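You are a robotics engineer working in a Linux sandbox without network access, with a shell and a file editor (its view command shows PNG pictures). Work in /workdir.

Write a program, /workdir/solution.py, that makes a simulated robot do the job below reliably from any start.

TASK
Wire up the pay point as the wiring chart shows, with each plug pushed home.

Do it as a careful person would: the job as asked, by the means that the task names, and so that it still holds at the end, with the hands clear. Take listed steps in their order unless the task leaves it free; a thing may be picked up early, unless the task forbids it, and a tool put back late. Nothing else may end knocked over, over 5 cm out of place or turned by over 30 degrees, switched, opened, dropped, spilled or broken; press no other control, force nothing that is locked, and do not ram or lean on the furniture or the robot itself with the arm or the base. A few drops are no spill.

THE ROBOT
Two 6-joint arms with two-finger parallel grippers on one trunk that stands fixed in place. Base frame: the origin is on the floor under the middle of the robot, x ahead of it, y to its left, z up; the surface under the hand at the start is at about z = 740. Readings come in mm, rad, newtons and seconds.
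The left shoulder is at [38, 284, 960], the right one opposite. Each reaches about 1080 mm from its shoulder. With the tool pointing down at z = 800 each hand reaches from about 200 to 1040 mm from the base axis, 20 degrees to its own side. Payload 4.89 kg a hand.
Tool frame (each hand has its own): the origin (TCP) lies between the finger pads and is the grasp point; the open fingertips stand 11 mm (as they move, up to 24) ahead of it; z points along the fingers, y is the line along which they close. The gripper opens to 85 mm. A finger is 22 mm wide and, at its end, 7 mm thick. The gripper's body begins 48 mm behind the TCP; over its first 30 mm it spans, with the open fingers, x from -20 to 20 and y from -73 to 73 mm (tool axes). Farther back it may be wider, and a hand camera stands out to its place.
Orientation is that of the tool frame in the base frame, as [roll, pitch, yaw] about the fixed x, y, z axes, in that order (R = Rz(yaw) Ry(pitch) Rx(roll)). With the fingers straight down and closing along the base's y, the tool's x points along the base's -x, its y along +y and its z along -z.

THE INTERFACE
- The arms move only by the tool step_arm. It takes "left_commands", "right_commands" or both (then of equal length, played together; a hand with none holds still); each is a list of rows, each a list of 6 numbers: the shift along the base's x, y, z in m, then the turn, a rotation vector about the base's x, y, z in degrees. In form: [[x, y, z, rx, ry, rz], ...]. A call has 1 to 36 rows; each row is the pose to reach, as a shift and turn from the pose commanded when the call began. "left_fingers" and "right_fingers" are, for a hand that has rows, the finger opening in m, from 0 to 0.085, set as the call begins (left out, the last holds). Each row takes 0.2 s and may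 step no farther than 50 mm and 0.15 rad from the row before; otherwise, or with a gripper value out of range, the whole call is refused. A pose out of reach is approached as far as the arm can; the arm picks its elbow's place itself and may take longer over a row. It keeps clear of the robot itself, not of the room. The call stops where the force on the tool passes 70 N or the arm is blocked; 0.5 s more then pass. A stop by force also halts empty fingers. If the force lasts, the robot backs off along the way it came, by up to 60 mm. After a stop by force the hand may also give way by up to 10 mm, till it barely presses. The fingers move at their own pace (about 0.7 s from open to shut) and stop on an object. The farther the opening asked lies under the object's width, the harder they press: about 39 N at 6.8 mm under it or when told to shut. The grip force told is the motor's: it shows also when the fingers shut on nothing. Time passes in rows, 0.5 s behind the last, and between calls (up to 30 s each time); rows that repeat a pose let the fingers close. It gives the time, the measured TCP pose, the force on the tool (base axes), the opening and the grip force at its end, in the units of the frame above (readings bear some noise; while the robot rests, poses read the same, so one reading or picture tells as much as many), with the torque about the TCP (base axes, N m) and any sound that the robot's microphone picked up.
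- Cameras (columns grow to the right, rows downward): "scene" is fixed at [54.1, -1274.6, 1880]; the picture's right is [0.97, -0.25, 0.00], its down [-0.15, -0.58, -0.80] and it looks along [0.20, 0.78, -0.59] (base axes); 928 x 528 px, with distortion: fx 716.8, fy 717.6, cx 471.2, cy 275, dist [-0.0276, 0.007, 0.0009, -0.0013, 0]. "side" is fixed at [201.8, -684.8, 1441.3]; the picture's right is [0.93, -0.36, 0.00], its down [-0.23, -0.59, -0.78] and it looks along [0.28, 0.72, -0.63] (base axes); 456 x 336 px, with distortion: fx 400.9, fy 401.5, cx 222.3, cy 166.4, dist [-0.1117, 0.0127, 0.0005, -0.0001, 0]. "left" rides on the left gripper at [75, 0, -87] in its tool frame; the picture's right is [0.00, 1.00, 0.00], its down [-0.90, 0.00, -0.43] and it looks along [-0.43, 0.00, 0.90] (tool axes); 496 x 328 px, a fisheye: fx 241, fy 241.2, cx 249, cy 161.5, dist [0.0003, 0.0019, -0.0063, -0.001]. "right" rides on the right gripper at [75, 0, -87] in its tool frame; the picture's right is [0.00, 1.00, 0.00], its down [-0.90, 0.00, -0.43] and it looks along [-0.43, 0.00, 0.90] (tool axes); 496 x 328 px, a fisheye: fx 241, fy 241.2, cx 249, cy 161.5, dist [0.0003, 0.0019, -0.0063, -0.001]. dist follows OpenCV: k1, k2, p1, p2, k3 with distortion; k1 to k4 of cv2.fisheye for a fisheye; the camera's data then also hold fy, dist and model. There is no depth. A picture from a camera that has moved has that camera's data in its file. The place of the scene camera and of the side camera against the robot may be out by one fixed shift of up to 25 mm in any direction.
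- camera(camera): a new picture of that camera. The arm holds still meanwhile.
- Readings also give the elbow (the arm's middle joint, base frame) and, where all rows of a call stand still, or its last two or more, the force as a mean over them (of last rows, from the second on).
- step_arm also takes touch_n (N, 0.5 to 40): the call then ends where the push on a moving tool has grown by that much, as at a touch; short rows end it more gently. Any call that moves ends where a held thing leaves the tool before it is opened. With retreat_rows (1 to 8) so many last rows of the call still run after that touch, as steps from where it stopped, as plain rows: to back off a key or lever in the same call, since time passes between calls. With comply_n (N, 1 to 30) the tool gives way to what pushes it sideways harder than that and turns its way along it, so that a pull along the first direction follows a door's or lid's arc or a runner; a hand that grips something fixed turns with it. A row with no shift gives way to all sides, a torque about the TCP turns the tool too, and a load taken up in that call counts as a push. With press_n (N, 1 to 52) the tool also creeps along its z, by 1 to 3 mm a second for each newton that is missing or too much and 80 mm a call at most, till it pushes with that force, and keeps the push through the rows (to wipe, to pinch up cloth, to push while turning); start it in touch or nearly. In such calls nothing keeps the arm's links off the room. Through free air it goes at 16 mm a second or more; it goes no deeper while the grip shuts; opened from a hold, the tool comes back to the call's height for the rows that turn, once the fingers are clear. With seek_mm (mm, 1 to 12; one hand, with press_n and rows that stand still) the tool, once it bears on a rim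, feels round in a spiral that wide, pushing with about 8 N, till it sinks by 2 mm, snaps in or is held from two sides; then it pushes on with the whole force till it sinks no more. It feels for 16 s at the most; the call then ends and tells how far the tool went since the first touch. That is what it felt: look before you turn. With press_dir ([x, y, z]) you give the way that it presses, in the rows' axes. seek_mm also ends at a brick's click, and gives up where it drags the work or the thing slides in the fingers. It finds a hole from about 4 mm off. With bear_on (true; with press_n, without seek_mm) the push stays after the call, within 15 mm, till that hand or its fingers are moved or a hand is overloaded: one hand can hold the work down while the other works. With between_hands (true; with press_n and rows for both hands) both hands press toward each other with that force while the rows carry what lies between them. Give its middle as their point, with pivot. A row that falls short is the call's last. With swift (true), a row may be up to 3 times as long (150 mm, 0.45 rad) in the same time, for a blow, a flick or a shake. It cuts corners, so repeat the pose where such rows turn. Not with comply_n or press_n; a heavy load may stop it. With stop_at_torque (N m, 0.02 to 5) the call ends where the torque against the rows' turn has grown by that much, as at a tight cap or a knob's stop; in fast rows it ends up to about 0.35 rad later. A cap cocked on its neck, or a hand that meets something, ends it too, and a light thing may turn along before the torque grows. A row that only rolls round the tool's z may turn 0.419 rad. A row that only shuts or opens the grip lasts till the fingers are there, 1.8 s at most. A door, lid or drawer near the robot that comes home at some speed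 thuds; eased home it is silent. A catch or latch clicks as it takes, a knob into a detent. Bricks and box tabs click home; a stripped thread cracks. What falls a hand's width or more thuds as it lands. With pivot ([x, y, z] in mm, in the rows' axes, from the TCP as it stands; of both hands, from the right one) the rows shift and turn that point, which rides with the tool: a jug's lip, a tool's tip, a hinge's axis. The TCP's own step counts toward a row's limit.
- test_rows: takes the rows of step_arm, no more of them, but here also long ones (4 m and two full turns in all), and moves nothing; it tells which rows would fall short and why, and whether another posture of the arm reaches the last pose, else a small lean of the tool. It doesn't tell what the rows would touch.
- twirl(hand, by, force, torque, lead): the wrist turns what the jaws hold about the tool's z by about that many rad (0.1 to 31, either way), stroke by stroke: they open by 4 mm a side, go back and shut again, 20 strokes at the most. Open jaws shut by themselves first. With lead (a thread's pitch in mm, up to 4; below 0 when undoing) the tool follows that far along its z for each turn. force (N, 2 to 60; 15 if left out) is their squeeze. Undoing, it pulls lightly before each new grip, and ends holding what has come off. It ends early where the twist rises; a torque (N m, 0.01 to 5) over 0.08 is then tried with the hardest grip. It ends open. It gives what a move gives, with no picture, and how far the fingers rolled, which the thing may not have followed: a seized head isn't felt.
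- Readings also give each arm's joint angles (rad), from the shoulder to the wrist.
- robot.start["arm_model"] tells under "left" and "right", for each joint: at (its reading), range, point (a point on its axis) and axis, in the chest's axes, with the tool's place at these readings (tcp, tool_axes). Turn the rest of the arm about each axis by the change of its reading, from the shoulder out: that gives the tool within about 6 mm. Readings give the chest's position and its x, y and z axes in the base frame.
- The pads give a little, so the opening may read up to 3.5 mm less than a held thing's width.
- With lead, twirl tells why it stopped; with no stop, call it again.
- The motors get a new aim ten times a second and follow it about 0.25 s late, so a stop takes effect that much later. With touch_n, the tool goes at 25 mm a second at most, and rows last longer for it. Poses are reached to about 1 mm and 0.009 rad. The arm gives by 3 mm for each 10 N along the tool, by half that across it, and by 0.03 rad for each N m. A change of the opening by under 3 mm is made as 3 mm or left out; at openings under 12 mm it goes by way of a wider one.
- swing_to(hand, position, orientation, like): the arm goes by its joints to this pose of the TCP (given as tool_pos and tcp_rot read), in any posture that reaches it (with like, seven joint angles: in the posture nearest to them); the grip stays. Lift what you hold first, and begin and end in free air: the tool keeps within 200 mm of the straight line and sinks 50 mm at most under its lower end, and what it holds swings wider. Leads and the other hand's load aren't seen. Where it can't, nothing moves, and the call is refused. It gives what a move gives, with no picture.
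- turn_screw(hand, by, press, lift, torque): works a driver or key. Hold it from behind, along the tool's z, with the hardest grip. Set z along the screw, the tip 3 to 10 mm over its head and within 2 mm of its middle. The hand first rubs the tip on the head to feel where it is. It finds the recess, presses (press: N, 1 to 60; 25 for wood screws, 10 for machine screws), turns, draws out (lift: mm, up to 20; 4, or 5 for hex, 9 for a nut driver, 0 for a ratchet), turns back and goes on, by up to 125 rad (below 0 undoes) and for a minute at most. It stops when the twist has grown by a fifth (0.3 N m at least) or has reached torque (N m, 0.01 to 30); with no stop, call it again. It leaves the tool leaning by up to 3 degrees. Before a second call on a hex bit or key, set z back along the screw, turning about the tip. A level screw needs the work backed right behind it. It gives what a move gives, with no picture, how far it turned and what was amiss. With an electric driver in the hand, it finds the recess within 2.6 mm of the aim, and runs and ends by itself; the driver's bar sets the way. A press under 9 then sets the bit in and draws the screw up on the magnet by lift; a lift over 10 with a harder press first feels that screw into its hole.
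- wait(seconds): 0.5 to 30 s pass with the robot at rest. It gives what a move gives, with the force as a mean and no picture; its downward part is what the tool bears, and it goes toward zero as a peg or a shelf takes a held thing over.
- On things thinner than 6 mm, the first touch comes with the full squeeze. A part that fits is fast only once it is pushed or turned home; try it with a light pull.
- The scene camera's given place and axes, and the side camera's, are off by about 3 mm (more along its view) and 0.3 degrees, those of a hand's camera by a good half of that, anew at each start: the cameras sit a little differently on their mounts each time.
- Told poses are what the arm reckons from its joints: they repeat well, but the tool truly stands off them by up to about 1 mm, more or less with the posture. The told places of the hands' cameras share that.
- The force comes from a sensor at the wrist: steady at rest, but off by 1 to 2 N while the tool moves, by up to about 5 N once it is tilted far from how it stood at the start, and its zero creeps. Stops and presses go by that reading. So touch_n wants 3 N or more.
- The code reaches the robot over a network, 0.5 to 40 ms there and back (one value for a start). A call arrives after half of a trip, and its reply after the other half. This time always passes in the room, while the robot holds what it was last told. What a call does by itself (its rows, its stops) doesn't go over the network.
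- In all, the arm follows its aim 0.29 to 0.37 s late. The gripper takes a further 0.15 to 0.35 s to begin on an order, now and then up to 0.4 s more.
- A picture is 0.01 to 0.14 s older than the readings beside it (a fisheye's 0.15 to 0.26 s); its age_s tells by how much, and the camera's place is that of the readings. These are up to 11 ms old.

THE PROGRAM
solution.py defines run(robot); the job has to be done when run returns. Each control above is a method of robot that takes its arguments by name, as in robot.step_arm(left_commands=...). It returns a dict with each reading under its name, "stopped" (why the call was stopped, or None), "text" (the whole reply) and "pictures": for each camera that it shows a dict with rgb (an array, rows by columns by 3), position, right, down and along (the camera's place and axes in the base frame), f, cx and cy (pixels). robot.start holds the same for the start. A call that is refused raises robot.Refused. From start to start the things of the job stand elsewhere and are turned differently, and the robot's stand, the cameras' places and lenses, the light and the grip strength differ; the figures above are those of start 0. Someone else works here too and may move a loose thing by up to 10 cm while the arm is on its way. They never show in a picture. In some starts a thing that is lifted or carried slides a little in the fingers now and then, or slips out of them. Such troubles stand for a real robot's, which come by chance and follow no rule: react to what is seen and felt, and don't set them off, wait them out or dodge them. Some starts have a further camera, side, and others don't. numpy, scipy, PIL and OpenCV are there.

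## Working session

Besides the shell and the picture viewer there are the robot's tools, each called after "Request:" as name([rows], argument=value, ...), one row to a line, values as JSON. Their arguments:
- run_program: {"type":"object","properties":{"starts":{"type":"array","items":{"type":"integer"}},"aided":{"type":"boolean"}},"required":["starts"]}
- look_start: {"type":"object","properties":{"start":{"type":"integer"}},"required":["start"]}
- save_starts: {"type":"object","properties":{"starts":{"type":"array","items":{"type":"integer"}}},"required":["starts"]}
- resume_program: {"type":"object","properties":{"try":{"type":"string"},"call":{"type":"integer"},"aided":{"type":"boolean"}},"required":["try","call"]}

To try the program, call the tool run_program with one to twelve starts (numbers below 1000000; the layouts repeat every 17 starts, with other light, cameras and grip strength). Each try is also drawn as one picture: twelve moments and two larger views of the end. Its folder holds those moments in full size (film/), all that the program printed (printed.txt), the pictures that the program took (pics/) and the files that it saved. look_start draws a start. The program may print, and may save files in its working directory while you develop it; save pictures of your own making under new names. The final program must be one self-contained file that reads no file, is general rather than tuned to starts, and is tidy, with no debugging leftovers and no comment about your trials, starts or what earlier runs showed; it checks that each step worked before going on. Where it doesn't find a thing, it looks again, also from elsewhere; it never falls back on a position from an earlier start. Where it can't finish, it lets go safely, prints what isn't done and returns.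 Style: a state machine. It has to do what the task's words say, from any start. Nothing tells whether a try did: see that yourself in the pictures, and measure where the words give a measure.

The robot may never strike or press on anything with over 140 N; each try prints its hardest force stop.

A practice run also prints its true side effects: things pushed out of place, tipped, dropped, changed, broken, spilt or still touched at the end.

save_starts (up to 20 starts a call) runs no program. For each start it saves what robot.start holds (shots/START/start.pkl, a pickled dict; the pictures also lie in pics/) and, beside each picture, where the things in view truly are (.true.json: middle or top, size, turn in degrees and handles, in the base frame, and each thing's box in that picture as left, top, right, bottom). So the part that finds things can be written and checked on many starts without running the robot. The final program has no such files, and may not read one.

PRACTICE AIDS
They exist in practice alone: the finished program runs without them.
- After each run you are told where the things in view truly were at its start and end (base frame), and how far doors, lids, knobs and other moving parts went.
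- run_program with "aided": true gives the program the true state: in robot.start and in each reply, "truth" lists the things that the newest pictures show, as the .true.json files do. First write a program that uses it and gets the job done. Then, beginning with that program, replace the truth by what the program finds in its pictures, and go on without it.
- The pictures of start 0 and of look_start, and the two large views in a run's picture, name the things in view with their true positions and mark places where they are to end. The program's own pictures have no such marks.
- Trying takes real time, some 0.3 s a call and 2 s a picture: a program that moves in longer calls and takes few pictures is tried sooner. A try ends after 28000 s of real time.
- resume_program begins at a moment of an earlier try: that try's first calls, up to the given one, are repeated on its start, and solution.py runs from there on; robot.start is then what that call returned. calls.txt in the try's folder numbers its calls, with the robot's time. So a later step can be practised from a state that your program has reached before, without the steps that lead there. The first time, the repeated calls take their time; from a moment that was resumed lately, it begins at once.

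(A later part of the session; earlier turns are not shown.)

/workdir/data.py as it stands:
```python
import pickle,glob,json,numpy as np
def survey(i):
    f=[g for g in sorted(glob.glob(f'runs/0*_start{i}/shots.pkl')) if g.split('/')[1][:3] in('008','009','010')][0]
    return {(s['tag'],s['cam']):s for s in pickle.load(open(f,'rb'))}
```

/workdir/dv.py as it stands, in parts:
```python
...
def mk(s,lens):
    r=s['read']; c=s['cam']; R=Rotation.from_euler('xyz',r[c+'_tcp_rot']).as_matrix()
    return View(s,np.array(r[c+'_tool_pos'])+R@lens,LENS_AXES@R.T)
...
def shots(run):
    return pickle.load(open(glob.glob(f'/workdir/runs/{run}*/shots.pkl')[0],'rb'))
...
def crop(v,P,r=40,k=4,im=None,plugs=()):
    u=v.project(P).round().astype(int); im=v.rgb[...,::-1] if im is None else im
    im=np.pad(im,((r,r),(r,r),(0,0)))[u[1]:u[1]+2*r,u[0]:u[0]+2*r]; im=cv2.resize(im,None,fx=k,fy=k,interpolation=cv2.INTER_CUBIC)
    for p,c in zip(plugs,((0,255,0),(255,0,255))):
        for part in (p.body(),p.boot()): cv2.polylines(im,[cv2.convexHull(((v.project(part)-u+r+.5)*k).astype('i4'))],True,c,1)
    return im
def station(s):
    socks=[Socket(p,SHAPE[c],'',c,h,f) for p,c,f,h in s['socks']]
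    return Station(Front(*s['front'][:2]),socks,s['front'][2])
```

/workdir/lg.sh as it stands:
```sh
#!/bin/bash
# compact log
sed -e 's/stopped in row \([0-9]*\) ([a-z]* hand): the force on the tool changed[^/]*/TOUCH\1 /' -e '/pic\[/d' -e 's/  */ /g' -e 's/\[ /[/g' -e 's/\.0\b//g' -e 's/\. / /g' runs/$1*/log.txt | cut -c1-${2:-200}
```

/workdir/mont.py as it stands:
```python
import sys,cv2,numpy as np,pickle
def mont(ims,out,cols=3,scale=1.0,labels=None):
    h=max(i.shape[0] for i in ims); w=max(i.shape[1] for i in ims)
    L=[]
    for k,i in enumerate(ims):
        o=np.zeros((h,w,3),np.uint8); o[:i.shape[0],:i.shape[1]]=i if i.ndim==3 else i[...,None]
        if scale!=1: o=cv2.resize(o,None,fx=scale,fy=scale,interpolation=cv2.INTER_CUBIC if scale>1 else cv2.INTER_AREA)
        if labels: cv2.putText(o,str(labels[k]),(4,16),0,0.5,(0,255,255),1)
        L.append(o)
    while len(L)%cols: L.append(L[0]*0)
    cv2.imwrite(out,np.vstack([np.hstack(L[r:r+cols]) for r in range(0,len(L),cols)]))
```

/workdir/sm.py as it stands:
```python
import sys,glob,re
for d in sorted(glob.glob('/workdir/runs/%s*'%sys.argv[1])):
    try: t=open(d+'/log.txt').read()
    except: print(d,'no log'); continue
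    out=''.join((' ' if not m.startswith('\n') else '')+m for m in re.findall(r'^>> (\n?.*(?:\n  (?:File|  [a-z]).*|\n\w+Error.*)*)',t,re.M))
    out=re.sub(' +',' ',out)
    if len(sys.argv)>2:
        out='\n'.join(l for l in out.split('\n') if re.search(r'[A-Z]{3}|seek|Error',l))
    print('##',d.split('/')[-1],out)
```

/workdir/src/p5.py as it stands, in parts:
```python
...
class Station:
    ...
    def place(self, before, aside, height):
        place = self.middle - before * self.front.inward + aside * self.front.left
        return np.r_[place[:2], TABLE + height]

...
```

```bash
cd /workdir && cat src/p2.py; cat dv.py; cat res.py; cat rd.sh
```

```text
# ---------------------------------------------------------------- the pay point and its chart

SOCKET_HEIGHT = 42.0
HUB_HEIGHT, DEVICE_HEIGHT, SIGN_HEIGHT = 80.0, 130.0, 162.0
CHART_BEHIND, CHART_LEAN = 270.0, 27.0


@dataclass(frozen=True)
class Shape:
    """A kind of plug: its body, and the metal nose that stands out ahead of it."""
    flat: bool
    length: float
    width: float
    height: float
    nose: float


FLAT = Shape(True, 29.0, 17.0, 12.0, 7.0)
ON_EDGE = replace(FLAT, width=FLAT.height, height=FLAT.width)
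ROUND = Shape(False, 30.0, 14.0, 14.0, 10.0)


@dataclass
class Front:
    """The upright plane in which the devices have their sockets."""
    point: np.ndarray
    heading: float

    @property
    def inward(self):
        return bearing(self.heading)

    @property
    def left(self):
        return bearing(self.heading + 90)

    def distance(self, points):
        return (self.point - points) @ self.inward

    def patch(self, middle, width, height, step):
        columns, rows = 2 * round(width / 2 / step) + 1, 2 * round(height / 2 / step) + 1
        corner = middle + self.left * (columns // 2 * step) + Z * (rows // 2 * step)
        return grid(corner, -self.left * step, -Z * step, columns, rows)


@dataclass(eq=False)
class Socket:
    place: np.ndarray
    shape: Shape
    name: str = ""
    colour: str = ""
    on_hub: bool = False
    filled: bool = False


def find_front(views):
    """The devices' front, roughly, from the near edge of the wooden plank that bears them."""
    places = grid([760, 620, TABLE + 10], -2 * Y, -2 * X, 620, 230)
    edge = []
    for view in views:
        image = view.sample(places)
        tint = chroma(image)
        tint -= np.median(tint[160:][image[160:].max(2) > 12], 0)
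        wood = (tint[..., 0] > 0.17) & (np.abs(tint[..., 1] + 0.52) < 0.37) & (tint[..., 2] < -0.1)
        wood = ndimage.binary_opening(wood, np.ones((2, 9)))
        edge.append(places[1:][wood[:-1] & ~wood[1:]])
    edge = np.vstack(edge)
    votes = []
    for heading in np.arange(-20, 20.1, 0.25):
        counts, bins = np.histogram(edge @ bearing(heading), np.arange(250, 780))
        counts = np.convolve(counts, np.ones(5), "same")
        votes.append((counts.max(), heading, bins[counts.argmax()]))
    count, heading, distance = max(votes)
    if count < 90:
        return None
    return Front(bearing(heading) * (distance + 8) + Z * (TABLE + SOCKET_HEIGHT), heading)


def socket_template(shape, step):
    up, along = np.mgrid[-6.5:6.6:step, -8.5:8.6:step]
    outside = (np.maximum(np.abs(along) - 4.8, np.abs(up) - 1.9) if shape.flat
               else np.hypot(along, up) - 2.9)
    return (1 / (1 + np.exp(-outside / 0.55))).astype(np.float32)


def spot_sockets(view, front, middle, width, height, shapes=(FLAT, ROUND)):
    """Likeness, place on the front and shape of each empty socket in a window, best first."""
    step = 0.5
    places = front.patch(middle, width + 17, height + 13, step)
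    grey = view.sample(places).mean(2).astype(np.float32)
    scores = np.array([cv2.matchTemplate(grey, socket_template(shape, step), cv2.TM_CCOEFF_NORMED)
                       for shape in shapes])
    best = scores.max(0)
    peaks = (best > 0.72) & (best == ndimage.maximum_filter(best, 31))
    found = []
    for row, column in np.argwhere(peaks[1:-1, 1:-1]) + 1:
        kind = scores[:, row, column].argmax()
        score = scores[kind]
        down, across = (0.5 * (a - c) / (a - 2 * b + c - 1e-9) for a, b, c in
                        (score[row - 1:row + 2, column], score[row, column - 1:column + 2]))
        if np.ptp(grey[row + 4:row + 23, column + 4:column + 31]) > 20:
            place = places[row + 13, column + 17] - (front.left * across + Z * down) * step
            found.append((score[row, column], place, shapes[kind]))
    return sorted(found, key=lambda spot: -spot[0])


def find_sockets(views, front):
    """The front, exactly, and its sockets from left to right; None unless all eight are seen."""
    sights = []
    for view in views:
        ahead = view.origin + front.inward * front.distance(view.origin)
        middle = np.r_[ahead[:2], front.point[2]]
        sights += [(view.origin, *spot) for spot in spot_sockets(view, front, middle, 520, 18)]
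    sights.sort(key=lambda sight: -sight[2] @ front.left)
    groups = []
    for sight in sights:
        if not groups or np.linalg.norm(groups[-1][-1][2] - sight[2]) > 12:
            groups.append([])
        groups[-1].append(sight)
    groups = [group for group in groups if len(group) > 1 or group[0][1] > 0.85]
    crossed = np.array([triangulate(np.array([s[0] for s in group]), [s[2] for s in group])
                        for group in groups if len(group) > 2])
    if len(groups) != 8 or len(crossed) < 4:
        return None
    slopes = [(b[0] - a[0]) / (b[1] - a[1]) for a, b in itertools.combinations(crossed, 2)
              if abs(b[1] - a[1]) > 80]
    heading = -np.degrees(np.arctan(np.median(slopes)))
    height = np.median(crossed[:, 2])
    if abs(height - front.point[2]) < 2.5:
        height = front.point[2]
    front = Front(bearing(heading) * np.median(crossed @ bearing(heading)) + Z * height, heading)
    sockets = []
    for group in groups:
        origin, _, place, _ = min(group, key=lambda s: abs((s[2] - s[0]) @ front.left))
        place = origin + (place - origin) * front.distance(origin) / ((place - origin) @ front.inward)
        shape = max((FLAT, ROUND), key=lambda kind: sum(s[1] for s in group if s[3] is kind))
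        sockets.append(Socket(np.r_[place[:2], front.point[2]], shape))
    return front, sockets


def split_off_hub(sockets):
    """The four sockets that stand side by side, which count from the left, and the others."""
    first = min(range(len(sockets) - 3),
                key=lambda i: np.linalg.norm(sockets[i].place - sockets[i + 3].place))
    return sockets[first:first + 4], sockets[:first] + sockets[first + 4:]


def cut_out_label(view, front, socket):
    """The word above a device's socket, dark on light."""
    grey = view.sample(front.patch(socket.place + 21 * Z, 86, 19, 0.5)).mean(2).astype(np.float32)
    busy = np.flatnonzero(grey.std(0) > 0.4 * np.percentile(grey.std(0), 90))
    margin = max(busy[0], grey.shape[1] - 1 - busy[-1], 1)
    word = grey[:, margin:-margin]
    return word if word[[0, -1]].mean() > word.mean() else -word


def word_likeness(box, label):
    best = -1.0
    for width in range(68, 104, 2):
        size = (width, min(round(width * label.shape[0] / label.shape[1]), box.shape[0] - 4))
        scaled = cv2.resize(label, size, interpolation=cv2.INTER_AREA)
        best = max(best, cv2.matchTemplate(box, scaled, cv2.TM_CCOEFF_NORMED).max())
    return best


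def chart_rows(view, front, hub_place):
    """Colour and word box of the chart's rows from the top down, or None if it isn't clear."""
    up = frame(front.heading, -CHART_LEAN) @ Z
    corner = hub_place + front.inward * CHART_BEHIND + 90 * Z + 170 * up + 480 * front.left
    image = view.sample(grid(corner, -front.left, -up, 960, 340))
    tint = chroma(image)
    tint -= np.median(tint[tint[..., 2] >= np.percentile(tint[..., 2], 88)], 0)
    red, blue = tint[..., 0], tint[..., 1]
    bars = []
    for colour, mask in (("blue", blue - red > 0.3), ("red", (red > 0.42) & (blue > -0.25)),
                         ("yellow", (blue < -0.4) & (red < 0.4))):
        labels, _ = ndimage.label(mask)
        boxes = [(box[1].stop - box[1].start, number, box[0].stop - box[0].start)
                 for number, box in enumerate(ndimage.find_objects(labels), 1)]
        boxes = [box for box in boxes if 110 < box[0] < 230 and box[2] < 45]
        if not boxes:
            return None
        rows, columns = np.nonzero(labels == max(boxes)[1])
        slope, level = np.polyfit(columns, rows, 1)
        bars.append((colour, np.array([columns.max(), slope * columns.max() + level, slope,
                                       np.ptp(columns)])))
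    bars.sort(key=lambda bar: bar[1][1])
    top, middle, bottom = (bar[1] for bar in bars)
    upper, lower = middle[1] - top[1], bottom[1] - middle[1]
    grey = image.mean(2).astype(np.float32)

    def strip(bar, start, length, height):
        along = np.array([1, bar[2]]) * top[3] / 180
        down = np.array([-along[1], along[0]])
        pixels = grid(bar[:2] + along * start - down * height / 2, along, down, length, height)
        return cv2.remap(grey, *pixels.astype(np.float32).transpose(2, 0, 1), cv2.INTER_LINEAR)

    if upper > 1.5 * lower:
        bars.insert(1, ("white", (top + middle) / 2))
    elif lower > 1.5 * upper:
        bars.insert(2, ("white", (middle + bottom) / 2))
    elif strip(2 * top - middle, -230, 40, 24).mean() < 0.6 * np.median(strip(top, 10, 90, 30)):
        bars.insert(0, ("white", 2 * top - middle))
    else:
        bars.append(("white", 2 * bottom - middle))
    return [(colour, strip(bar, 0, 114, 42)) for colour, bar in bars]


def read_chart(chart_views, front_views, front, hub, devices):
    """For each of the hub's sockets the lead's colour and the device's socket, or None."""
    readings = [rows for rows in (chart_rows(view, front, (hub[1].place + hub[2].place) / 2)
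                                  for view in chart_views) if rows]
    orders = [tuple(colour for colour, _ in rows) for rows in readings]
    colours = max(orders, key=orders.count, default=None)
    if colours is None or 2 * orders.count(colours) <= len(orders):
        return None
    readings = [rows for rows, order in zip(readings, orders) if order == colours]
    likeness = np.zeros((len(hub), len(devices)))
    for column, device in enumerate(devices):
        nearest = sorted(front_views, key=lambda view: np.linalg.norm(view.origin - device.place))
        labels = [cut_out_label(view, front, device) for view in nearest[:2]]
        for row in range(len(hub)):
            likeness[row, column] = max(word_likeness(rows[row][1], label)
                                        for rows in readings for label in labels)
    ranked = sorted((likeness[range(len(hub)), order].sum(), order)
                    for order in itertools.permutations(range(len(devices)))
                    if all(socket.shape is devices[i].shape for socket, i in zip(hub, order)))
    if not ranked or ranked[-1][0] < 2.7 or any(s > ranked[-1][0] - 0.15 for s, _ in ranked[:-1]):
        return None
    return [(colour, devices[i]) for colour, i in zip(colours, ranked[-1][1])]

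import glob
for f in sorted(glob.glob('/workdir/src/p[0-9].py')): exec(compile(open(f).read(),f,'exec'))
from data import survey
from mont import mont
np.set_printoptions(suppress=True,linewidth=200,precision=2)
def mk(s,lens):
    r=s['read']; c=s['cam']; R=Rotation.from_euler('xyz',r[c+'_tcp_rot']).as_matrix()
    return View(s,np.array(r[c+'_tool_pos'])+R@lens,LENS_AXES@R.T)
def views(i):
    S=survey(i); L={c:locate_lens(S['chart',c]) for c in('left','right')}
    return {k:mk(s,L[k[1]]) for k,s in S.items()}
FACE=[500,550,500,500,550,500,500,500,500,550,600,550,500,500,500,550,600]
SHAPE=dict(blue=FLAT,white=FLAT,red=ROUND,yellow=ROUND)
def errs(p,truth):
    T=[t for t in truth if t['name']==p.colour+' plug']
    if not T: return np.full(5,99.)
    mid=p.along((p.shape.nose-BOOT)/2); t=min(T,key=lambda t:np.linalg.norm(t['centre']-mid))
    d=(mid-t['centre'])@frame(p.heading); return np.r_[d,(p.heading-t['yaw'])%180-90,wrap(p.heading-t['yaw']-90)]
def setup(i):
    V=views(i); f=find_front([V['top','left'],V['top','right']]); FV=[v for k,v in V.items() if k[0].startswith('front')]
    f,S=find_sockets(FV,f)
    V={k:TableView(v,f) for k,v in V.items() if k[0]!='chart'}
    return V,f,S
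def showamt(v):
    a=v.amounts; im=np.stack([a['blue']+a['white'],a['yellow']+a['white'],a['red']+a['yellow']+a['white']],-1); im[~v.usable]=.2
    return (np.clip(im,0,1)*255).astype('u1')
import pickle
def shots(run):
    return pickle.load(open(glob.glob(f'/workdir/runs/{run}*/shots.pkl')[0],'rb'))
def tv(s): return TableView(mk(s,s['lens']),Front(s['front'][0],s['front'][1]))
def trueplug(s,colour,near,heading):
    T=[t for t in s['truth'] if t['name']==colour+' plug']; t=min(T,key=lambda t:np.linalg.norm(np.array(t['centre'])-near))
    h=t['yaw']+90; h=h if abs(wrap(h-heading))<90 else h+180; p=Plug(colour,SHAPE[colour],np.array(t['centre'],float),wrap(h),t['tilt']-90.)
    return replace(p,centre=p.along((BOOT-p.shape.nose)/2))
def crop(v,P,r=40,k=4,im=None,plugs=()):
    u=v.project(P).round().astype(int); im=v.rgb[...,::-1] if im is None else im
    im=np.pad(im,((r,r),(r,r),(0,0)))[u[1]:u[1]+2*r,u[0]:u[0]+2*r]; im=cv2.resize(im,None,fx=k,fy=k,interpolation=cv2.INTER_CUBIC)
    for p,c in zip(plugs,((0,255,0),(255,0,255))):
        for part in (p.body(),p.boot()): cv2.polylines(im,[cv2.convexHull(((v.project(part)-u+r+.5)*k).astype('i4'))],True,c,1)
    return im
def station(s):
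    socks=[Socket(p,SHAPE[c],'',c,h,f) for p,c,f,h in s['socks']]
    return Station(Front(*s['front'][:2]),socks,s['front'][2])
# python res.py run:call[:rounds[:code]] ...  -> solution.py that resumes at these moments
import sys,pickle,glob,re,subprocess,numpy as np
cases=[]
for a in sys.argv[1:]:
    r,n,*k=a.split(':',3); n=int(n); SH=pickle.load(open('runs/%s/shots.pkl'%r,'rb'))
    s=[s for s in SH if s['n']>n][0]; t=[float(l.split()[1]) for l in open('runs/%s/calls.txt'%r) if l.split()[0]==str(n)][0]
    cases.append(dict(name=a[:20],t=t,front=(s['front'][0].tolist(),float(s['front'][1])),socks=[(p.tolist(),c,bool(f),bool(h)) for p,c,f,h in s['socks']],
        lens={c:[x for x in SH if x['cam']==c][-1]['lens'].tolist() for c in('left','right')},rounds=int(k[0]) if k else 8,code=k[1] if len(k)>1 else ''))
subprocess.run('./build.sh'); open('solution.py','a').write('\nCASES=%r\n'%cases); print([(c['name'],c['t']) for c in cases])
#!/bin/bash
# calls lo..hi of a run
./lg.sh $1 400 | awk -v a=$2 -v b=$3 '/^ #[0-9]+ t/{n=substr($1,2)+0} n>=a && n<=b' | grep -vE "^ fit|^ test|^$" | sed -E 's/ t[0-9]+ r[0-9.]+//; s/stops so far[^/]*//; s/real[0-9]+//' | cut -c1-${4:-130}
```

```bash
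cd /workdir && ls runs | tail -15 && python sm.py 024_start46 | cut -c1-260
```

```text
021_start23
022_start26
023_start0
024_start34
024_start39
024_start40
024_start41
024_start42
024_start43
024_start45
024_start46
024_start47
024_start48
024_start49
024_start50
## 024_start46  station (499.6,49.9,782.0) 0.12 300.0
#16 t20 red (252,-37,80) 1.3 ->dev 0.86 err(-0.6,-0.7,0.0) 0 pitch0 L ready d15 o30 (77,12,0) c0.5 w13.5 z2.1 inhand(1.0,0.3,-0.0) 0,2 ins 30* z0,1
#44 t82 red (395,16,-20) 1.4 ->hub 0.88 err(0.5,-0.5,0.0) -0 pitch0 L ready d15 o30 (-20,12,0) c0.5 w13.5 z2.0 inhand(0.2,-0.3,-0.2) 0,0 ins 30* z0,1
#70 t127 blue (398,-64,110) 1.3 ->dev 0.90 err(-0.4,0.8,0.0) -0 pitch0 R ready d16 o33 (116,12,0) c0.5 w16.8 z1.8 inhand(1.9,0.5,-0.2) 1,0 ins 30* z0,0
#98 t176 blue (353,-86,120) 1.3 ->hub 0.90 err(-0.9,0.5,-0.0) 0 pitch0 L ready d16 o33 (116,12,0) c0.5 w16.8 z2.0 inhand(1.8,0.0,-0.4) 0,3 ins 30* z-1,2
#125 t230 white (359,67,-90) 1.1 ->dev 0.86 err(0.9,0.4,-0.0) -0 pitch0 L PINCH d71 o20 (88,0,0) c2.4 back w3.3 z-0.7 LAY (360,68) (354,11) at (356,68,2,88,0,0) w3.3
#148 t282 white (354,13,-90) 1.4 ->dev 0.84 RAISED(2.8,-13.3) err(0.2,-0.5,-0.9) 1 pitch-14 L ready d15 o33 (-91,12,0) c0.5 w16.8 z1.8 inhand(-0.6,0.5,0.8) 0,-1 ins 30* z0,0
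#175 t334 white (326,70,-80) 1.1 ->hub 0.81 err(1.4,-0.5,-0.0) -0 pitch0 L PINCH d41 o20 (-81,0,0) c2.8 back w7.9 z-0.4 LAY (326,72) (315,1) at (311,27,2,-81,0,0) w7.9
#198 t384 white (291,25,-80) 1.2 ->hub 0.86 err(0.7,-0.8,0.0) -0 pitch0 L ready d16 o33 (-80,12,0) c0.5 back w16.8 z2.0 inhand(-1.0,0.6,-0.3) 0,0 ins 30 SW SW SW SW SW SW 40* z2,-4 HEARD find #234 ['heard: pop']
#233 t450 yellow (290,142,-70) 1.2 ->hub 0.76 RAISED(4.9,0.2) err(-4.3,-6.2,4.9) 45 pitch0 L PINCH d136 o15 (82,0,6) c4.8 back tests4 w2.6 z0.7 LAY (287,146) (401,455) at (409,561,2,60,0,0) w2.0 ins r-1.8/0.86 w0.0/0.77 b28.8/0.01 w-3.8/0.83 r-2.2/0.86 b-2.7/0
#276 t532 blue (459,131,-10) 1.3 ->hub 0.90 err(-0.5,-0.3,0.0) 0 pitch0 L ready d16 o33 (-6,12,0) c0.5 w17.2 z2.0 inhand(0.0,0.7,-2.2) 0,0 ins 30 seek 30* z0,-1
#304 t595 yellow (345,460,-120) 1.2 ->dev 0.87 err(-0.6,-0.0,-0.0) 1 pitch0 L ready d15 o30 (-115,12,0) c0.5 w13.5 z2.1 inhand(0.3,0.3,2.0) -2,12 ins 30 seek 30 - z-5,11 PRINT Setback: the yellow plug did not go into the yellow lead's device LAY (457,-270) (40
#338 t712 yellow (237,203,150) 1.2 ->dev 0.86 err(-2.2,0.1,0.0) 1 pitch0 L ready d13 o21 (155,12,6) c2.4 tests2 w13.5 z4.3 inhand(2.0,-0.2,-0.0) 1,0 ins 30* z0,1
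#371 t787 yellow (354,-286,-120) 1.1 ->hub 0.82 err(-0.5,-0.7,0.0) -1 pitch0 R PINCH d42 o15 (62,0,0) c2.4 w7.3 z-0.7 LAY (358,-283) (401,-361) at (406,-333,2,80,0,0) w7.3
#394 t834 yellow (396,-364,-110) 1.2 ->hub 0.76 err(-1.6,-1.0,0.0) -3 pitch0 NOGRIP HEARD haul #409 ['heard: pop'] HAUL the yellow lead's device w13.2 ins 30 - z-3,-3 PRINT Setback: the yellow plug did not go into the yellow lead's device LAY (460,-271) (405,-
#425 t938 yellow (402,-367,0) 1.2 ->dev 0.88 err(-1.3,-0.5,-0.0) -1 pitch0 R ready d15 o30 (6,12,0) c0.5 w13.5 z3.0 inhand(0.4,-0.3,0.3) 1,0 ins 30* z0,0
#451 t985 yellow (395,-199,30) 1.3 ->hub 0.88 RAISED(1.7,-5.6) err(-1.0,-0.2,-0.3) -1 pitch-7 R ready d15 o30 (31,12,0) c0.5 w13.5 z2.1 inhand(1.3,-0.3,-0.3) 1,-1 ins 30* z0,0 ins r-1.2/0.86 w-0.2/0.78 b-2.3/0.87 w-1.2/0.81 r-2.6/0.86 y-1.7/0.85 b-2.5/0.91 y-2
END t1043 real1782
```

```bash
cd /workdir && grep -h "^>> ins " runs/024*/log.txt runs/020*/log.txt | grep -v "/" | sort | uniq -c | sort -rn | head -30; grep -h "^>> ins " runs/024*/log.txt | grep "/"
```

```text
    179 >> ins 30*
     36 >> ins 
      9 >> ins 30 seek 30*
      2 >> ins 30 SW*
      2 >> ins 30 SW SW*
      1 >> ins 30 seek 30 SW SW*
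      1 >> ins 30 seek 30 -
      1 >> ins 30 SW SW SW SW SW SW*
      1 >> ins 30 SW SW SW SW SW SW 40*
      1 >> ins 30 -
>> ins r-1.2/0.88 w-0.8/0.78 b-2.3/0.89 w-1.2/0.82 r-1.9/0.88 y-1.8/0.87 b-1.9/0.91 y-1.2/0.88
>> ins r-2.1/0.89 w-1.1/0.78 b-2.1/0.88 w-0.8/0.81 r-2.7/0.88 y-1.8/0.86 b-3.1/0.92 y-1.8/0.90
>> ins r-2.2/0.88 w-1.5/0.79 b-2.8/0.89 w-1.1/0.82 r-1.8/0.86 y-1.8/0.86 b-1.5/0.90 y-1.0/0.86
>> ins r-1.7/0.85 w-0.8/0.76 b-2.8/0.87 w-1.1/0.79 r-1.2/0.85 y-0.2/0.83 b-1.5/0.89 y-0.5/0.86
>> ins r-1.6/0.90 w-0.7/0.80 b-1.8/0.87 w-0.6/0.82 r-2.5/0.90 y-2.5/0.88 b-1.8/0.91 y-1.6/0.90
>> ins r-1.8/0.89 w-1.0/0.77 b-1.4/0.88 w-1.2/0.81 r-1.6/0.88 y-1.3/0.86 b-0.4/0.90 y-0.4/0.88
>> ins r-0.7/0.87 w-0.0/0.78 b-1.2/0.88 w-0.2/0.81 r-1.2/0.86 y-1.1/0.86 b-1.4/0.90 y-0.7/0.87
>> ins r-1.8/0.86 w0.0/0.77 b28.8/0.01 w-3.8/0.83 r-2.2/0.86 b-2.7/0.90
>> ins r-1.2/0.86 w-0.2/0.78 b-2.3/0.87 w-1.2/0.81 r-2.6/0.86 y-1.7/0.85 b-2.5/0.91 y-2.6/0.88
>> ins r-2.4/0.87 w-0.4/0.76 b-1.4/0.86 w-0.2/0.80 r-1.5/0.84 y-1.5/0.82 b-0.4/0.88 y0.0/0.85
>> ins r-2.2/0.88 w-0.8/0.78 b-2.8/0.87 w-1.1/0.81 r-2.4/0.88 y-1.6/0.84 b-2.3/0.90 y-0.8/0.87
>> ins r-1.9/0.87 w-0.7/0.76 b-2.2/0.89 w-1.1/0.80 r-2.0/0.87 y-1.0/0.85 b-2.0/0.91 y-1.5/0.88
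>> ins r-1.9/0.89 w-0.6/0.79 b-1.6/0.88 w-0.6/0.81 r-1.3/0.86 y-1.2/0.86 b-1.8/0.90 y-0.5/0.87
```

```bash
cd /workdir && ./rd.sh 024_start46 208 262 200
```

```text
 #209 l 4 [376.8 25.3 825.1] [-0.1 -0.1 0.1] F [-0 -0 0.] w 85.1 ([292, 27, 746], -170, 90) 
>> 0.86 err(0.7,-0.8,0) -0 pitch0
== choose t393 
>> L ready d16 o33 (-80,12,0) c0.5 back 
== grasp t393 
 #212 l 16 [289.5 35.5 786.6] [-80.6 12.2 0 ] F [0 -0 -0.] w 33.3 
 #214 l 10 [291.2 27.6 748.8] [-80.5 12.2 0 ] F [0 -0 1.] w 33.3 ([292, 27, 746], -170, 90) 
 #215 l 7 [291.3 26.6 741 ] [-80 11.9 -0.5] F [1 0 1.] w 33.3 ([292, 27, 746], -170, 90) TOUCH6 
 #216 l 3 [291.1 26.6 741.9] [-80 11.9 -0.5] F [0 0 -0.] w 33.3 ([292, 27, 746], -170, 90) 
 #217 l 2 [291.1 26.7 742 ] [-80 11.9 -0.5] F [0 0 -0.] w 16.8 ([291, 27, 746], -170, 90) 
>> w16.8 z2
== carry t406 
 #219 l 24 [453.4 72.4 778.3] [0 11.7 0.3] F [-1 0 1.] w 17.2 ([453, 73, 782], -90, 90) 
>> inhand(-1,0.6,-0.3) 0,0
== insert t418 
 #221 l 6 [470.1 71.5 778 ] [-0 12.1 0.1] F [-0 0 0.] w 17.2 ([470, 72, 782], -90, 90) 
 #222 l 13 [477.3 71.7 777.9] [-0 12.2 0.1] F [-0 -0 0.] w 17.2 ([477, 72, 782], -90, 90) TOUCH6 
 #223 l 21 [481.3 72.1 777.9] [-0 12.2 -0.3] F [-3 1 -2.] w 16.8 ([481, 72, 782], -90, 91) TOUCH11 
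 #224 l 6 [481.6 72.1 777.8] [-0.1 12.3 -0.1] F [-27 2 6.] w 16.8 ([481, 72, 782], -90, 91) 
 #225 l 6 [481.8 72.1 777.5] [-0.1 12.7 -0.1] F [-29 3 13.] w 16.8 ([481, 72, 781], -90, 91) 
 #226 l 6 [481.7 72.1 777.7] [-0.1 12.3 -0.1] F [-27 2 6.] w 16.8 ([481, 72, 782], -90, 91) 
 #227 l 6 [481.7 72 777.8] [-0.1 11.8 -0 ] F [-27 2 0.] w 16.8 ([481, 72, 782], -90, 91) 
 #228 l 6 [481.6 72.2 778.1] [-0.1 11.4 0 ] F [-28 -0 -4.] w 16.8 ([481, 72, 782], -90, 90) 
 #229 l 6 [481.6 72.2 778.3] [-0.1 11 0 ] F [-27 -2 -12.] w 16.8 ([481, 72, 782], -90, 90) 
 #230 l 21 [485.7 71.8 780 ] [-0.3 10.3 0.4] F [-8 2 3.] w 16.8 ([481, 72, 784], -90, 86) heard: snap / TOUCH13 
>> ins 30 SW SW SW SW SW SW 40*
>> z2,-4
== release t439 
 #231 l 2 [485 71.8 779.6] [-0.3 10.4 0.3] F [-2 -1 -2.] w 26.7 ([480, 72, 780], -90, 94) 
 #233 l 7 [480.1 71.9 833.3] [-0.2 10.2 -0.2] F [-0 0 -1.] w 26.4 
== find t445 
 #234 l 10 [333.5 193.9 1020.3] [0 0.1 0 ] F [1 0 0.] w 84.8 heard: pop
>> HEARD find #234 ['heard: pop']
 #235 both 10 [334.1 195.4 1020.2] [0 0.1 0 ] F [0 -0 0.] w 84.8 
>> 
#233 t450 yellow (290,142,-70) 1.2 ->hub 
== examine t450 
 #238 r 10 [340.1 -440.4 1170.1] [0 0 0.1] F [-0 -0 0.] w 85.1 
 #240 l 7 [314.5 189.5 824.3] [0 0.1 0 ] F [0 0 0.] w 84.8 
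 #242 l 5 [315.3 93.6 825.5] [-0 -0.1 0.1] F [0 1 0.] w 84.8 
 #244 l 4 [374.5 142.4 824.9] [0.5 -0.1 -0 ] F [0 -1 0.] w 84.8 
>> 0.76 RAISED(4.9,0.2) err(-4.3,-6.2,4.9) 45 pitch0
== choose t458 
>> L PINCH d136 o15 (82,0,6) c4.8 back tests4
== grasp t458 
 #251 l 16 [286.6 268.1 786.1] [81.3 -0.2 5.9] F [-0 0 0.] w 15.5 ([280, 157, 747], 180, 90) ([295, 146, 747], 171, 90) 
 #252 l 10 [283.6 269.9 748.2] [81.8 0.3 5.9] F [0 -0 1.] w 15.5 ([280, 157, 747], 180, 90) ([295, 146, 747], 171, 90) 
 #253 l 7 [283.5 269 740.6] [81.8 0.3 5.8] F [-0 0 1.] w 15.5 ([280, 157, 747], 180, 90) ([295, 146, 747], 171, 90) TOUCH6 
 #254 l 2 [282.5 269 740.7] [81.8 -0.2 5.9] F [0 -0 1.] w 2.6 ([280, 157, 747], 180, 90) ([295, 146, 747], 171, 90) 
>> w2.6 z0.7
== lay_down t471 
 #257 l 24 [409.2 561.5 794.9] [59.7 -0.1 0.1] F [0 -0 0.] w 2 ([363, 469, 753], -170, 62) 
 #258 l 4 [409.2 561.5 764.8] [59.7 -0.1 0.1] F [0 0 0.] w 2 ([359, 463, 749], 158, 83) 
 #259 l 10 [408.9 561.4 742.1] [59.7 -0.1 0.1] F [0 0 1.] w 2 ([355, 463, 747], 149, 90) 
>> LAY (287,146) (401,455) at (409,561,2,60,0,0) w2
== release t494 
 #260 l 2 [408.9 561.3 742.2] [59.7 -0.1 0.1] F [0 -0 1.] w 11.9 ([353, 466, 747], 155, 90) 
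 #262 l 17 [408.7 561.4 914.9] [59.7 -0.1 0.1] F [0 -0 -0.] w 11.9 
== find t503 
== inspect t503 
```

```bash
cd /workdir && ls runs/024_start46 && cat runs/024_start46/printed.txt | head -40 && grep -n "ins 30 SW\|seek 30 SW" runs/02[04]*/log.txt
```

```text
calls.txt
film
film.png
log.txt
pics
printed.txt
shots.pkl
solution.py
Setback: the yellow plug did not go into the yellow lead's device
Setback: the yellow plug did not go into the yellow lead's device
All leads are plugged in as the chart shows.
runs/020_start25/log.txt:159:>> ins 30 SW SW*
runs/020_start27/log.txt:588:>> ins 30 seek 30 SW SW*
runs/020_start33/log.txt:335:>> ins 30 SW SW SW SW SW SW*
runs/024_start41/log.txt:159:>> ins 30 SW*
runs/024_start42/log.txt:157:>> ins 30 SW SW*
runs/024_start46/log.txt:376:>> ins 30 SW SW SW SW SW SW 40*
runs/024_start50/log.txt:62:>> ins 30 SW*
```

```bash
cd /workdir && for x in 020_start25:159 020_start27:588 020_start33:335 024_start41:159 024_start42:157 024_start50:62; do r=${x%:*}; n=${x#*:}; echo "-- $r"; sed -n "$((n-14)),$((n+3))p" runs/$r/log.txt | awk '/== insert/{f=1} f' | grep -v pic | sed -E 's/ t[0-9]+ r[0-9.]+//; s/stops so far[^/]*//; s/np.float64//g; s/ +/ /g' | cut -c1-170; done
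```

```text
-- 020_start25
== insert t157 real267
 #92 r 6 [ 468.4 -135.6 780.8] [-0. 14.1 -0.2] F [-1. 0. 1.] w 18.1 ([471.0, -135.0, 782.0], -88.0, 92) 
 #93 r 13 [ 475. -135. 780.1] [-0. 14.1 -0.2] F [-1. 0. -0.] w 18.1 ([477.0, -135.0, 781.0], -88.0, 92) stopped in row 6 (right hand): the force on the tool changed by as
 #94 r 21 [ 477.8 -135.3 780.4] [ 0.3 13.4 0.2] F [-4. 2. 1.] w 17.3 ([479.0, -135.0, 781.0], -89.0, 92) stopped in row 10 (right hand): the force on the tool changed by 
 #95 r 6 [ 478.3 -135.1 779.2] [ 0.3 12.5 0.2] F [-29. -0. 12.] w 17.3 ([479.0, -135.0, 781.0], -90.0, 93) 
 #96 r 6 [ 482.2 -135. 778. ] [ 0.3 12.9 0.3] F [-23. 2. 13.] w 16.7 ([483.0, -135.0, 780.0], -90.0, 96) heard: snap
>> ins 30 SW SW*
>> z-2,6
== release t166 real289
 #97 r 2 [ 482.3 -135.1 778.2] [ 0.3 12.7 0.3] F [-0. 0. 1.] w 26.7 ([483.0, -135.0, 780.0], -90.0, 95) 
-- 020_start27
== insert t651 real1464
 #338 r 6 [ 517.3 -165. 773.3] [ 0.1 18.5 0.1] F [-0. -0. -1.] w 13.3 ([518.0, -165.0, 780.0], -91.0, 81) 
 #339 r 14 [ 525.2 -165.1 773.3] [-0.4 18.5 0.1] F [-1. -0. -1.] w 13.3 ([526.0, -165.0, 780.0], -92.0, 81) stopped in row 7 (right hand): the force on the tool changed b
 #340 r 22 [ 525.1 -165.5 773.6] [ 0.4 17.6 -0. ] F [-3. 0. 0.] w 13.3 ([526.0, -165.0, 780.0], -91.0, 80) stopped in row 9 (right hand): the force on the tool changed by
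 #341 r 5 [ 529.7 -165.6 779.6] [-0.3 17.7 -1.2] F [-0. -0. -1.] w 13.3 ([530.0, -166.0, 786.0], -92.0, 80) the right tool went since the first touch: [4.6, 0.3, 6.0] / s
 #342 r 22 [ 530.4 -165.5 779.6] [-0.4 17.2 -1.3] F [-1. -1. -1.] w 13.3 ([531.0, -166.0, 786.0], -92.0, 79) stopped in row 9 (right hand): the force on the tool changed 
 #343 r 6 [ 530.4 -165.5 779.6] [-0.3 16.5 -1.5] F [-28. -1. 11.] w 13.3 ([531.0, -166.0, 786.0], -92.0, 79) 
 #344 r 6 [ 534.2 -166.1 777.1] [-0.4 17. -1.5] F [-23. -2. 12.] w 13.3 ([534.0, -166.0, 784.0], -91.0, 85) heard: snap
>> ins 30 seek 30 SW SW*
>> z2,-5
== release t678 real1544
 #345 r 2 [ 534.2 -166.1 777.1] [-0.4 17.1 -1.5] F [-0. -1. -1.] w 23.2 ([534.0, -166.0, 783.0], -91.0, 86) 
-- 020_start33
== insert t361 real799
 #189 r 6 [569.6 -71.8 775.2] [-0.2 17.6 -0. ] F [-1. 0. -1.] w 13.7 ([571.0, -72.0, 780.0], -90.0, 96) 
 #190 r 14 [576.2 -72. 774.8] [-0.2 17.4 0.1] F [ 0. 0. -2.] w 13.7 ([578.0, -72.0, 780.0], -90.0, 96) stopped in row 5 (right hand): the force on the tool changed by as 
 #191 r 21 [579.8 -71.9 774.2] [ 0.3 17.9 -0.1] F [ 0. 1. -5.] w 13.7 ([581.0, -72.0, 779.0], -89.0, 98) stopped in row 11 (right hand): the force on the tool changed by 
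 #192 r 6 [579.8 -71.9 774.2] [ 0.5 17.9 -0. ] F [-28. -2. 5.] w 13.7 ([581.0, -72.0, 779.0], -89.0, 98) 
 #193 r 6 [580.8 -71.9 773.3] [ 0.5 18.2 0. ] F [-26. -3. 8.] w 13.7 ([581.0, -72.0, 779.0], -89.0, 99) 
 #194 r 6 [580.8 -71.9 773.4] [ 0.5 17.8 -0. ] F [-28. -1. 3.] w 13.7 ([581.0, -72.0, 779.0], -89.0, 99) 
 #195 r 6 [580.7 -71.9 773.6] [ 0.5 17.3 -0.1] F [-29. -2. -3.] w 13.7 ([581.0, -72.0, 779.0], -89.0, 99) 
 #196 r 6 [580.8 -72. 773.7] [ 0.5 16.9 -0.1] F [-27. -2. -9.] w 13.7 ([581.0, -72.0, 779.0], -89.0, 98) 
 #197 r 6 [584.6 -71.9 775.2] [ 0.6 17. -0. ] F [-19. 0. -13.] w 13.7 ([584.0, -72.0, 781.0], -89.0, 94) heard: snap
>> ins 30 SW SW SW SW SW SW*
>> z-1,4
== release t378 real850
 #198 r 2 [584.6 -72. 775.3] [ 0.5 16.9 -0. ] F [-0. -0. -1.] w 24.1 ([584.0, -72.0, 781.0], -89.0, 94) 
-- 024_start41
== insert t173 real282
 #93 l 6 [470. 180.1 782. ] [-0. 11.9 0.2] F [-0. -0. -0.] w 17.6 ([471.0, 180.0, 783.0], -91.0, 90) 
 #94 l 13 [476.4 179.6 781.4] [-0. 11.7 0.1] F [ 1. 0. -1.] w 17.6 ([477.0, 179.0, 782.0], -91.0, 89) stopped in row 6 (left hand): the force on the tool changed by as mu
 #95 l 21 [479.2 180.3 781.7] [-0.2 11.5 -0.1] F [ 0. 0. -1.] w 17.3 ([479.0, 180.0, 783.0], -91.0, 89) stopped in row 10 (left hand): the force on the tool changed by as
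 #96 l 6 [483. 180.4 780.8] [-0.3 11. -0.1] F [-19. 1. 10.] w 17.3 ([483.0, 180.0, 782.0], -91.0, 90) heard: snap
>> ins 30 SW*
>> z0,0
== release t181 real298
 #97 l 2 [483. 180.4 780.9] [-0.2 11. -0.1] F [ 0. 0. -0.] w 26.6 ([483.0, 180.0, 782.0], -90.0, 90) 
-- 024_start42
== insert t163 real255
 #94 r 6 [ 468.7 -134.3 781.2] [ 0.1 12.3 0.2] F [-1. -0. 0.] w 17.9 ([471.0, -134.0, 782.0], -88.0, 90) 
 #95 r 13 [ 475.3 -134.5 781. ] [-0.3 12.2 0.2] F [-1. -0. -0.] w 17.9 ([477.0, -134.0, 782.0], -89.0, 90) stopped in row 6 (right hand): the force on the tool changed by
 #96 r 22 [ 478. -134.9 780.7] [ 0.2 11.4 -0.5] F [-2. 0. 0.] w 17.2 ([479.0, -135.0, 782.0], -89.0, 90) stopped in row 10 (right hand): the force on the tool changed by 
 #97 r 6 [ 478.2 -134.9 780.6] [ 0.2 10.6 -0.7] F [-27. -2. 14.] w 17.2 ([480.0, -135.0, 782.0], -89.0, 90) 
 #98 r 6 [ 481.8 -134.5 779.9] [-0. 10.7 -0.7] F [-29. -2. 19.] w 17.2 ([483.0, -135.0, 782.0], -90.0, 91) heard: snap
>> ins 30 SW SW*
>> z0,1
== release t173 real274
 #99 r 2 [ 481.8 -134.6 780.2] [-0. 10.5 -0.6] F [-1. 0. 0.] w 26.8 ([483.0, -135.0, 782.0], -90.0, 90) 
-- 024_start50
== insert t50 real78
 #38 r 6 [ 568.3 -235. 782.3] [-0.2 12.1 -0.1] F [ 0. 0. -1.] w 18.1 ([570.0, -234.0, 783.0], -89.0, 90) 
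 #39 r 13 [ 575. -235.1 782.3] [-0.2 12.1 -0.1] F [ 0. -0. -0.] w 17.6 ([577.0, -235.0, 783.0], -90.0, 88) stopped in row 6 (right hand): the force on the tool changed by
 #40 r 21 [ 577.9 -235.4 782.3] [ 0. 11.5 -0.1] F [ 0. -0. -1.] w 17.2 ([579.0, -235.0, 783.0], -89.0, 87) stopped in row 10 (right hand): the force on the tool changed b
 #41 r 6 [ 581.5 -235.3 781.8] [-0.3 10.7 -0.3] F [-25. -2. 11.] w 17.2 ([583.0, -235.0, 783.0], -90.0, 88) heard: snap
>> ins 30 SW*
>> z1,-2
== release t58 real94
 #42 r 2 [ 581.6 -235.2 780.9] [-0.3 10.7 -0.3] F [-0. -0. -0.] w 26.7 ([583.0, -235.0, 783.0], -90.0, 88) 
```

```bash
cd /workdir && cat > t19.py <<'E'
from dv import *
import sys
ims=[]
for run in sorted(glob.glob('/workdir/runs/024_*')):
    r=run.split('/')[-1]; SH=shots(r)
    for s in SH:
        if s['tag']=='insert' and r in sys.argv[1:]:
            v=mk(s,s['lens']); st=station(s)
            tip=np.array(s['read'][s['cam']+'_tool_pos'])
            k=min(st.sockets,key=lambda k:abs(k.place[1]-tip[1]))
            im=crop(v,k.place-10*X,r=56,k=2); cv2.putText(im,'%s %d %s'%(r[-2:],s['n'],k.colour),(2,12),0,.45,(0,255,0),1); ims.append(im)
while len(ims)%7: ims.append(np.zeros_like(ims[0]))
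cv2.imwrite('v/a.png',np.vstack([np.hstack(ims[i:i+7]) for i in range(0,len(ims),7)]))
E
python t19.py 024_start46 024_start41 024_start42
```

```text
(no output)
```

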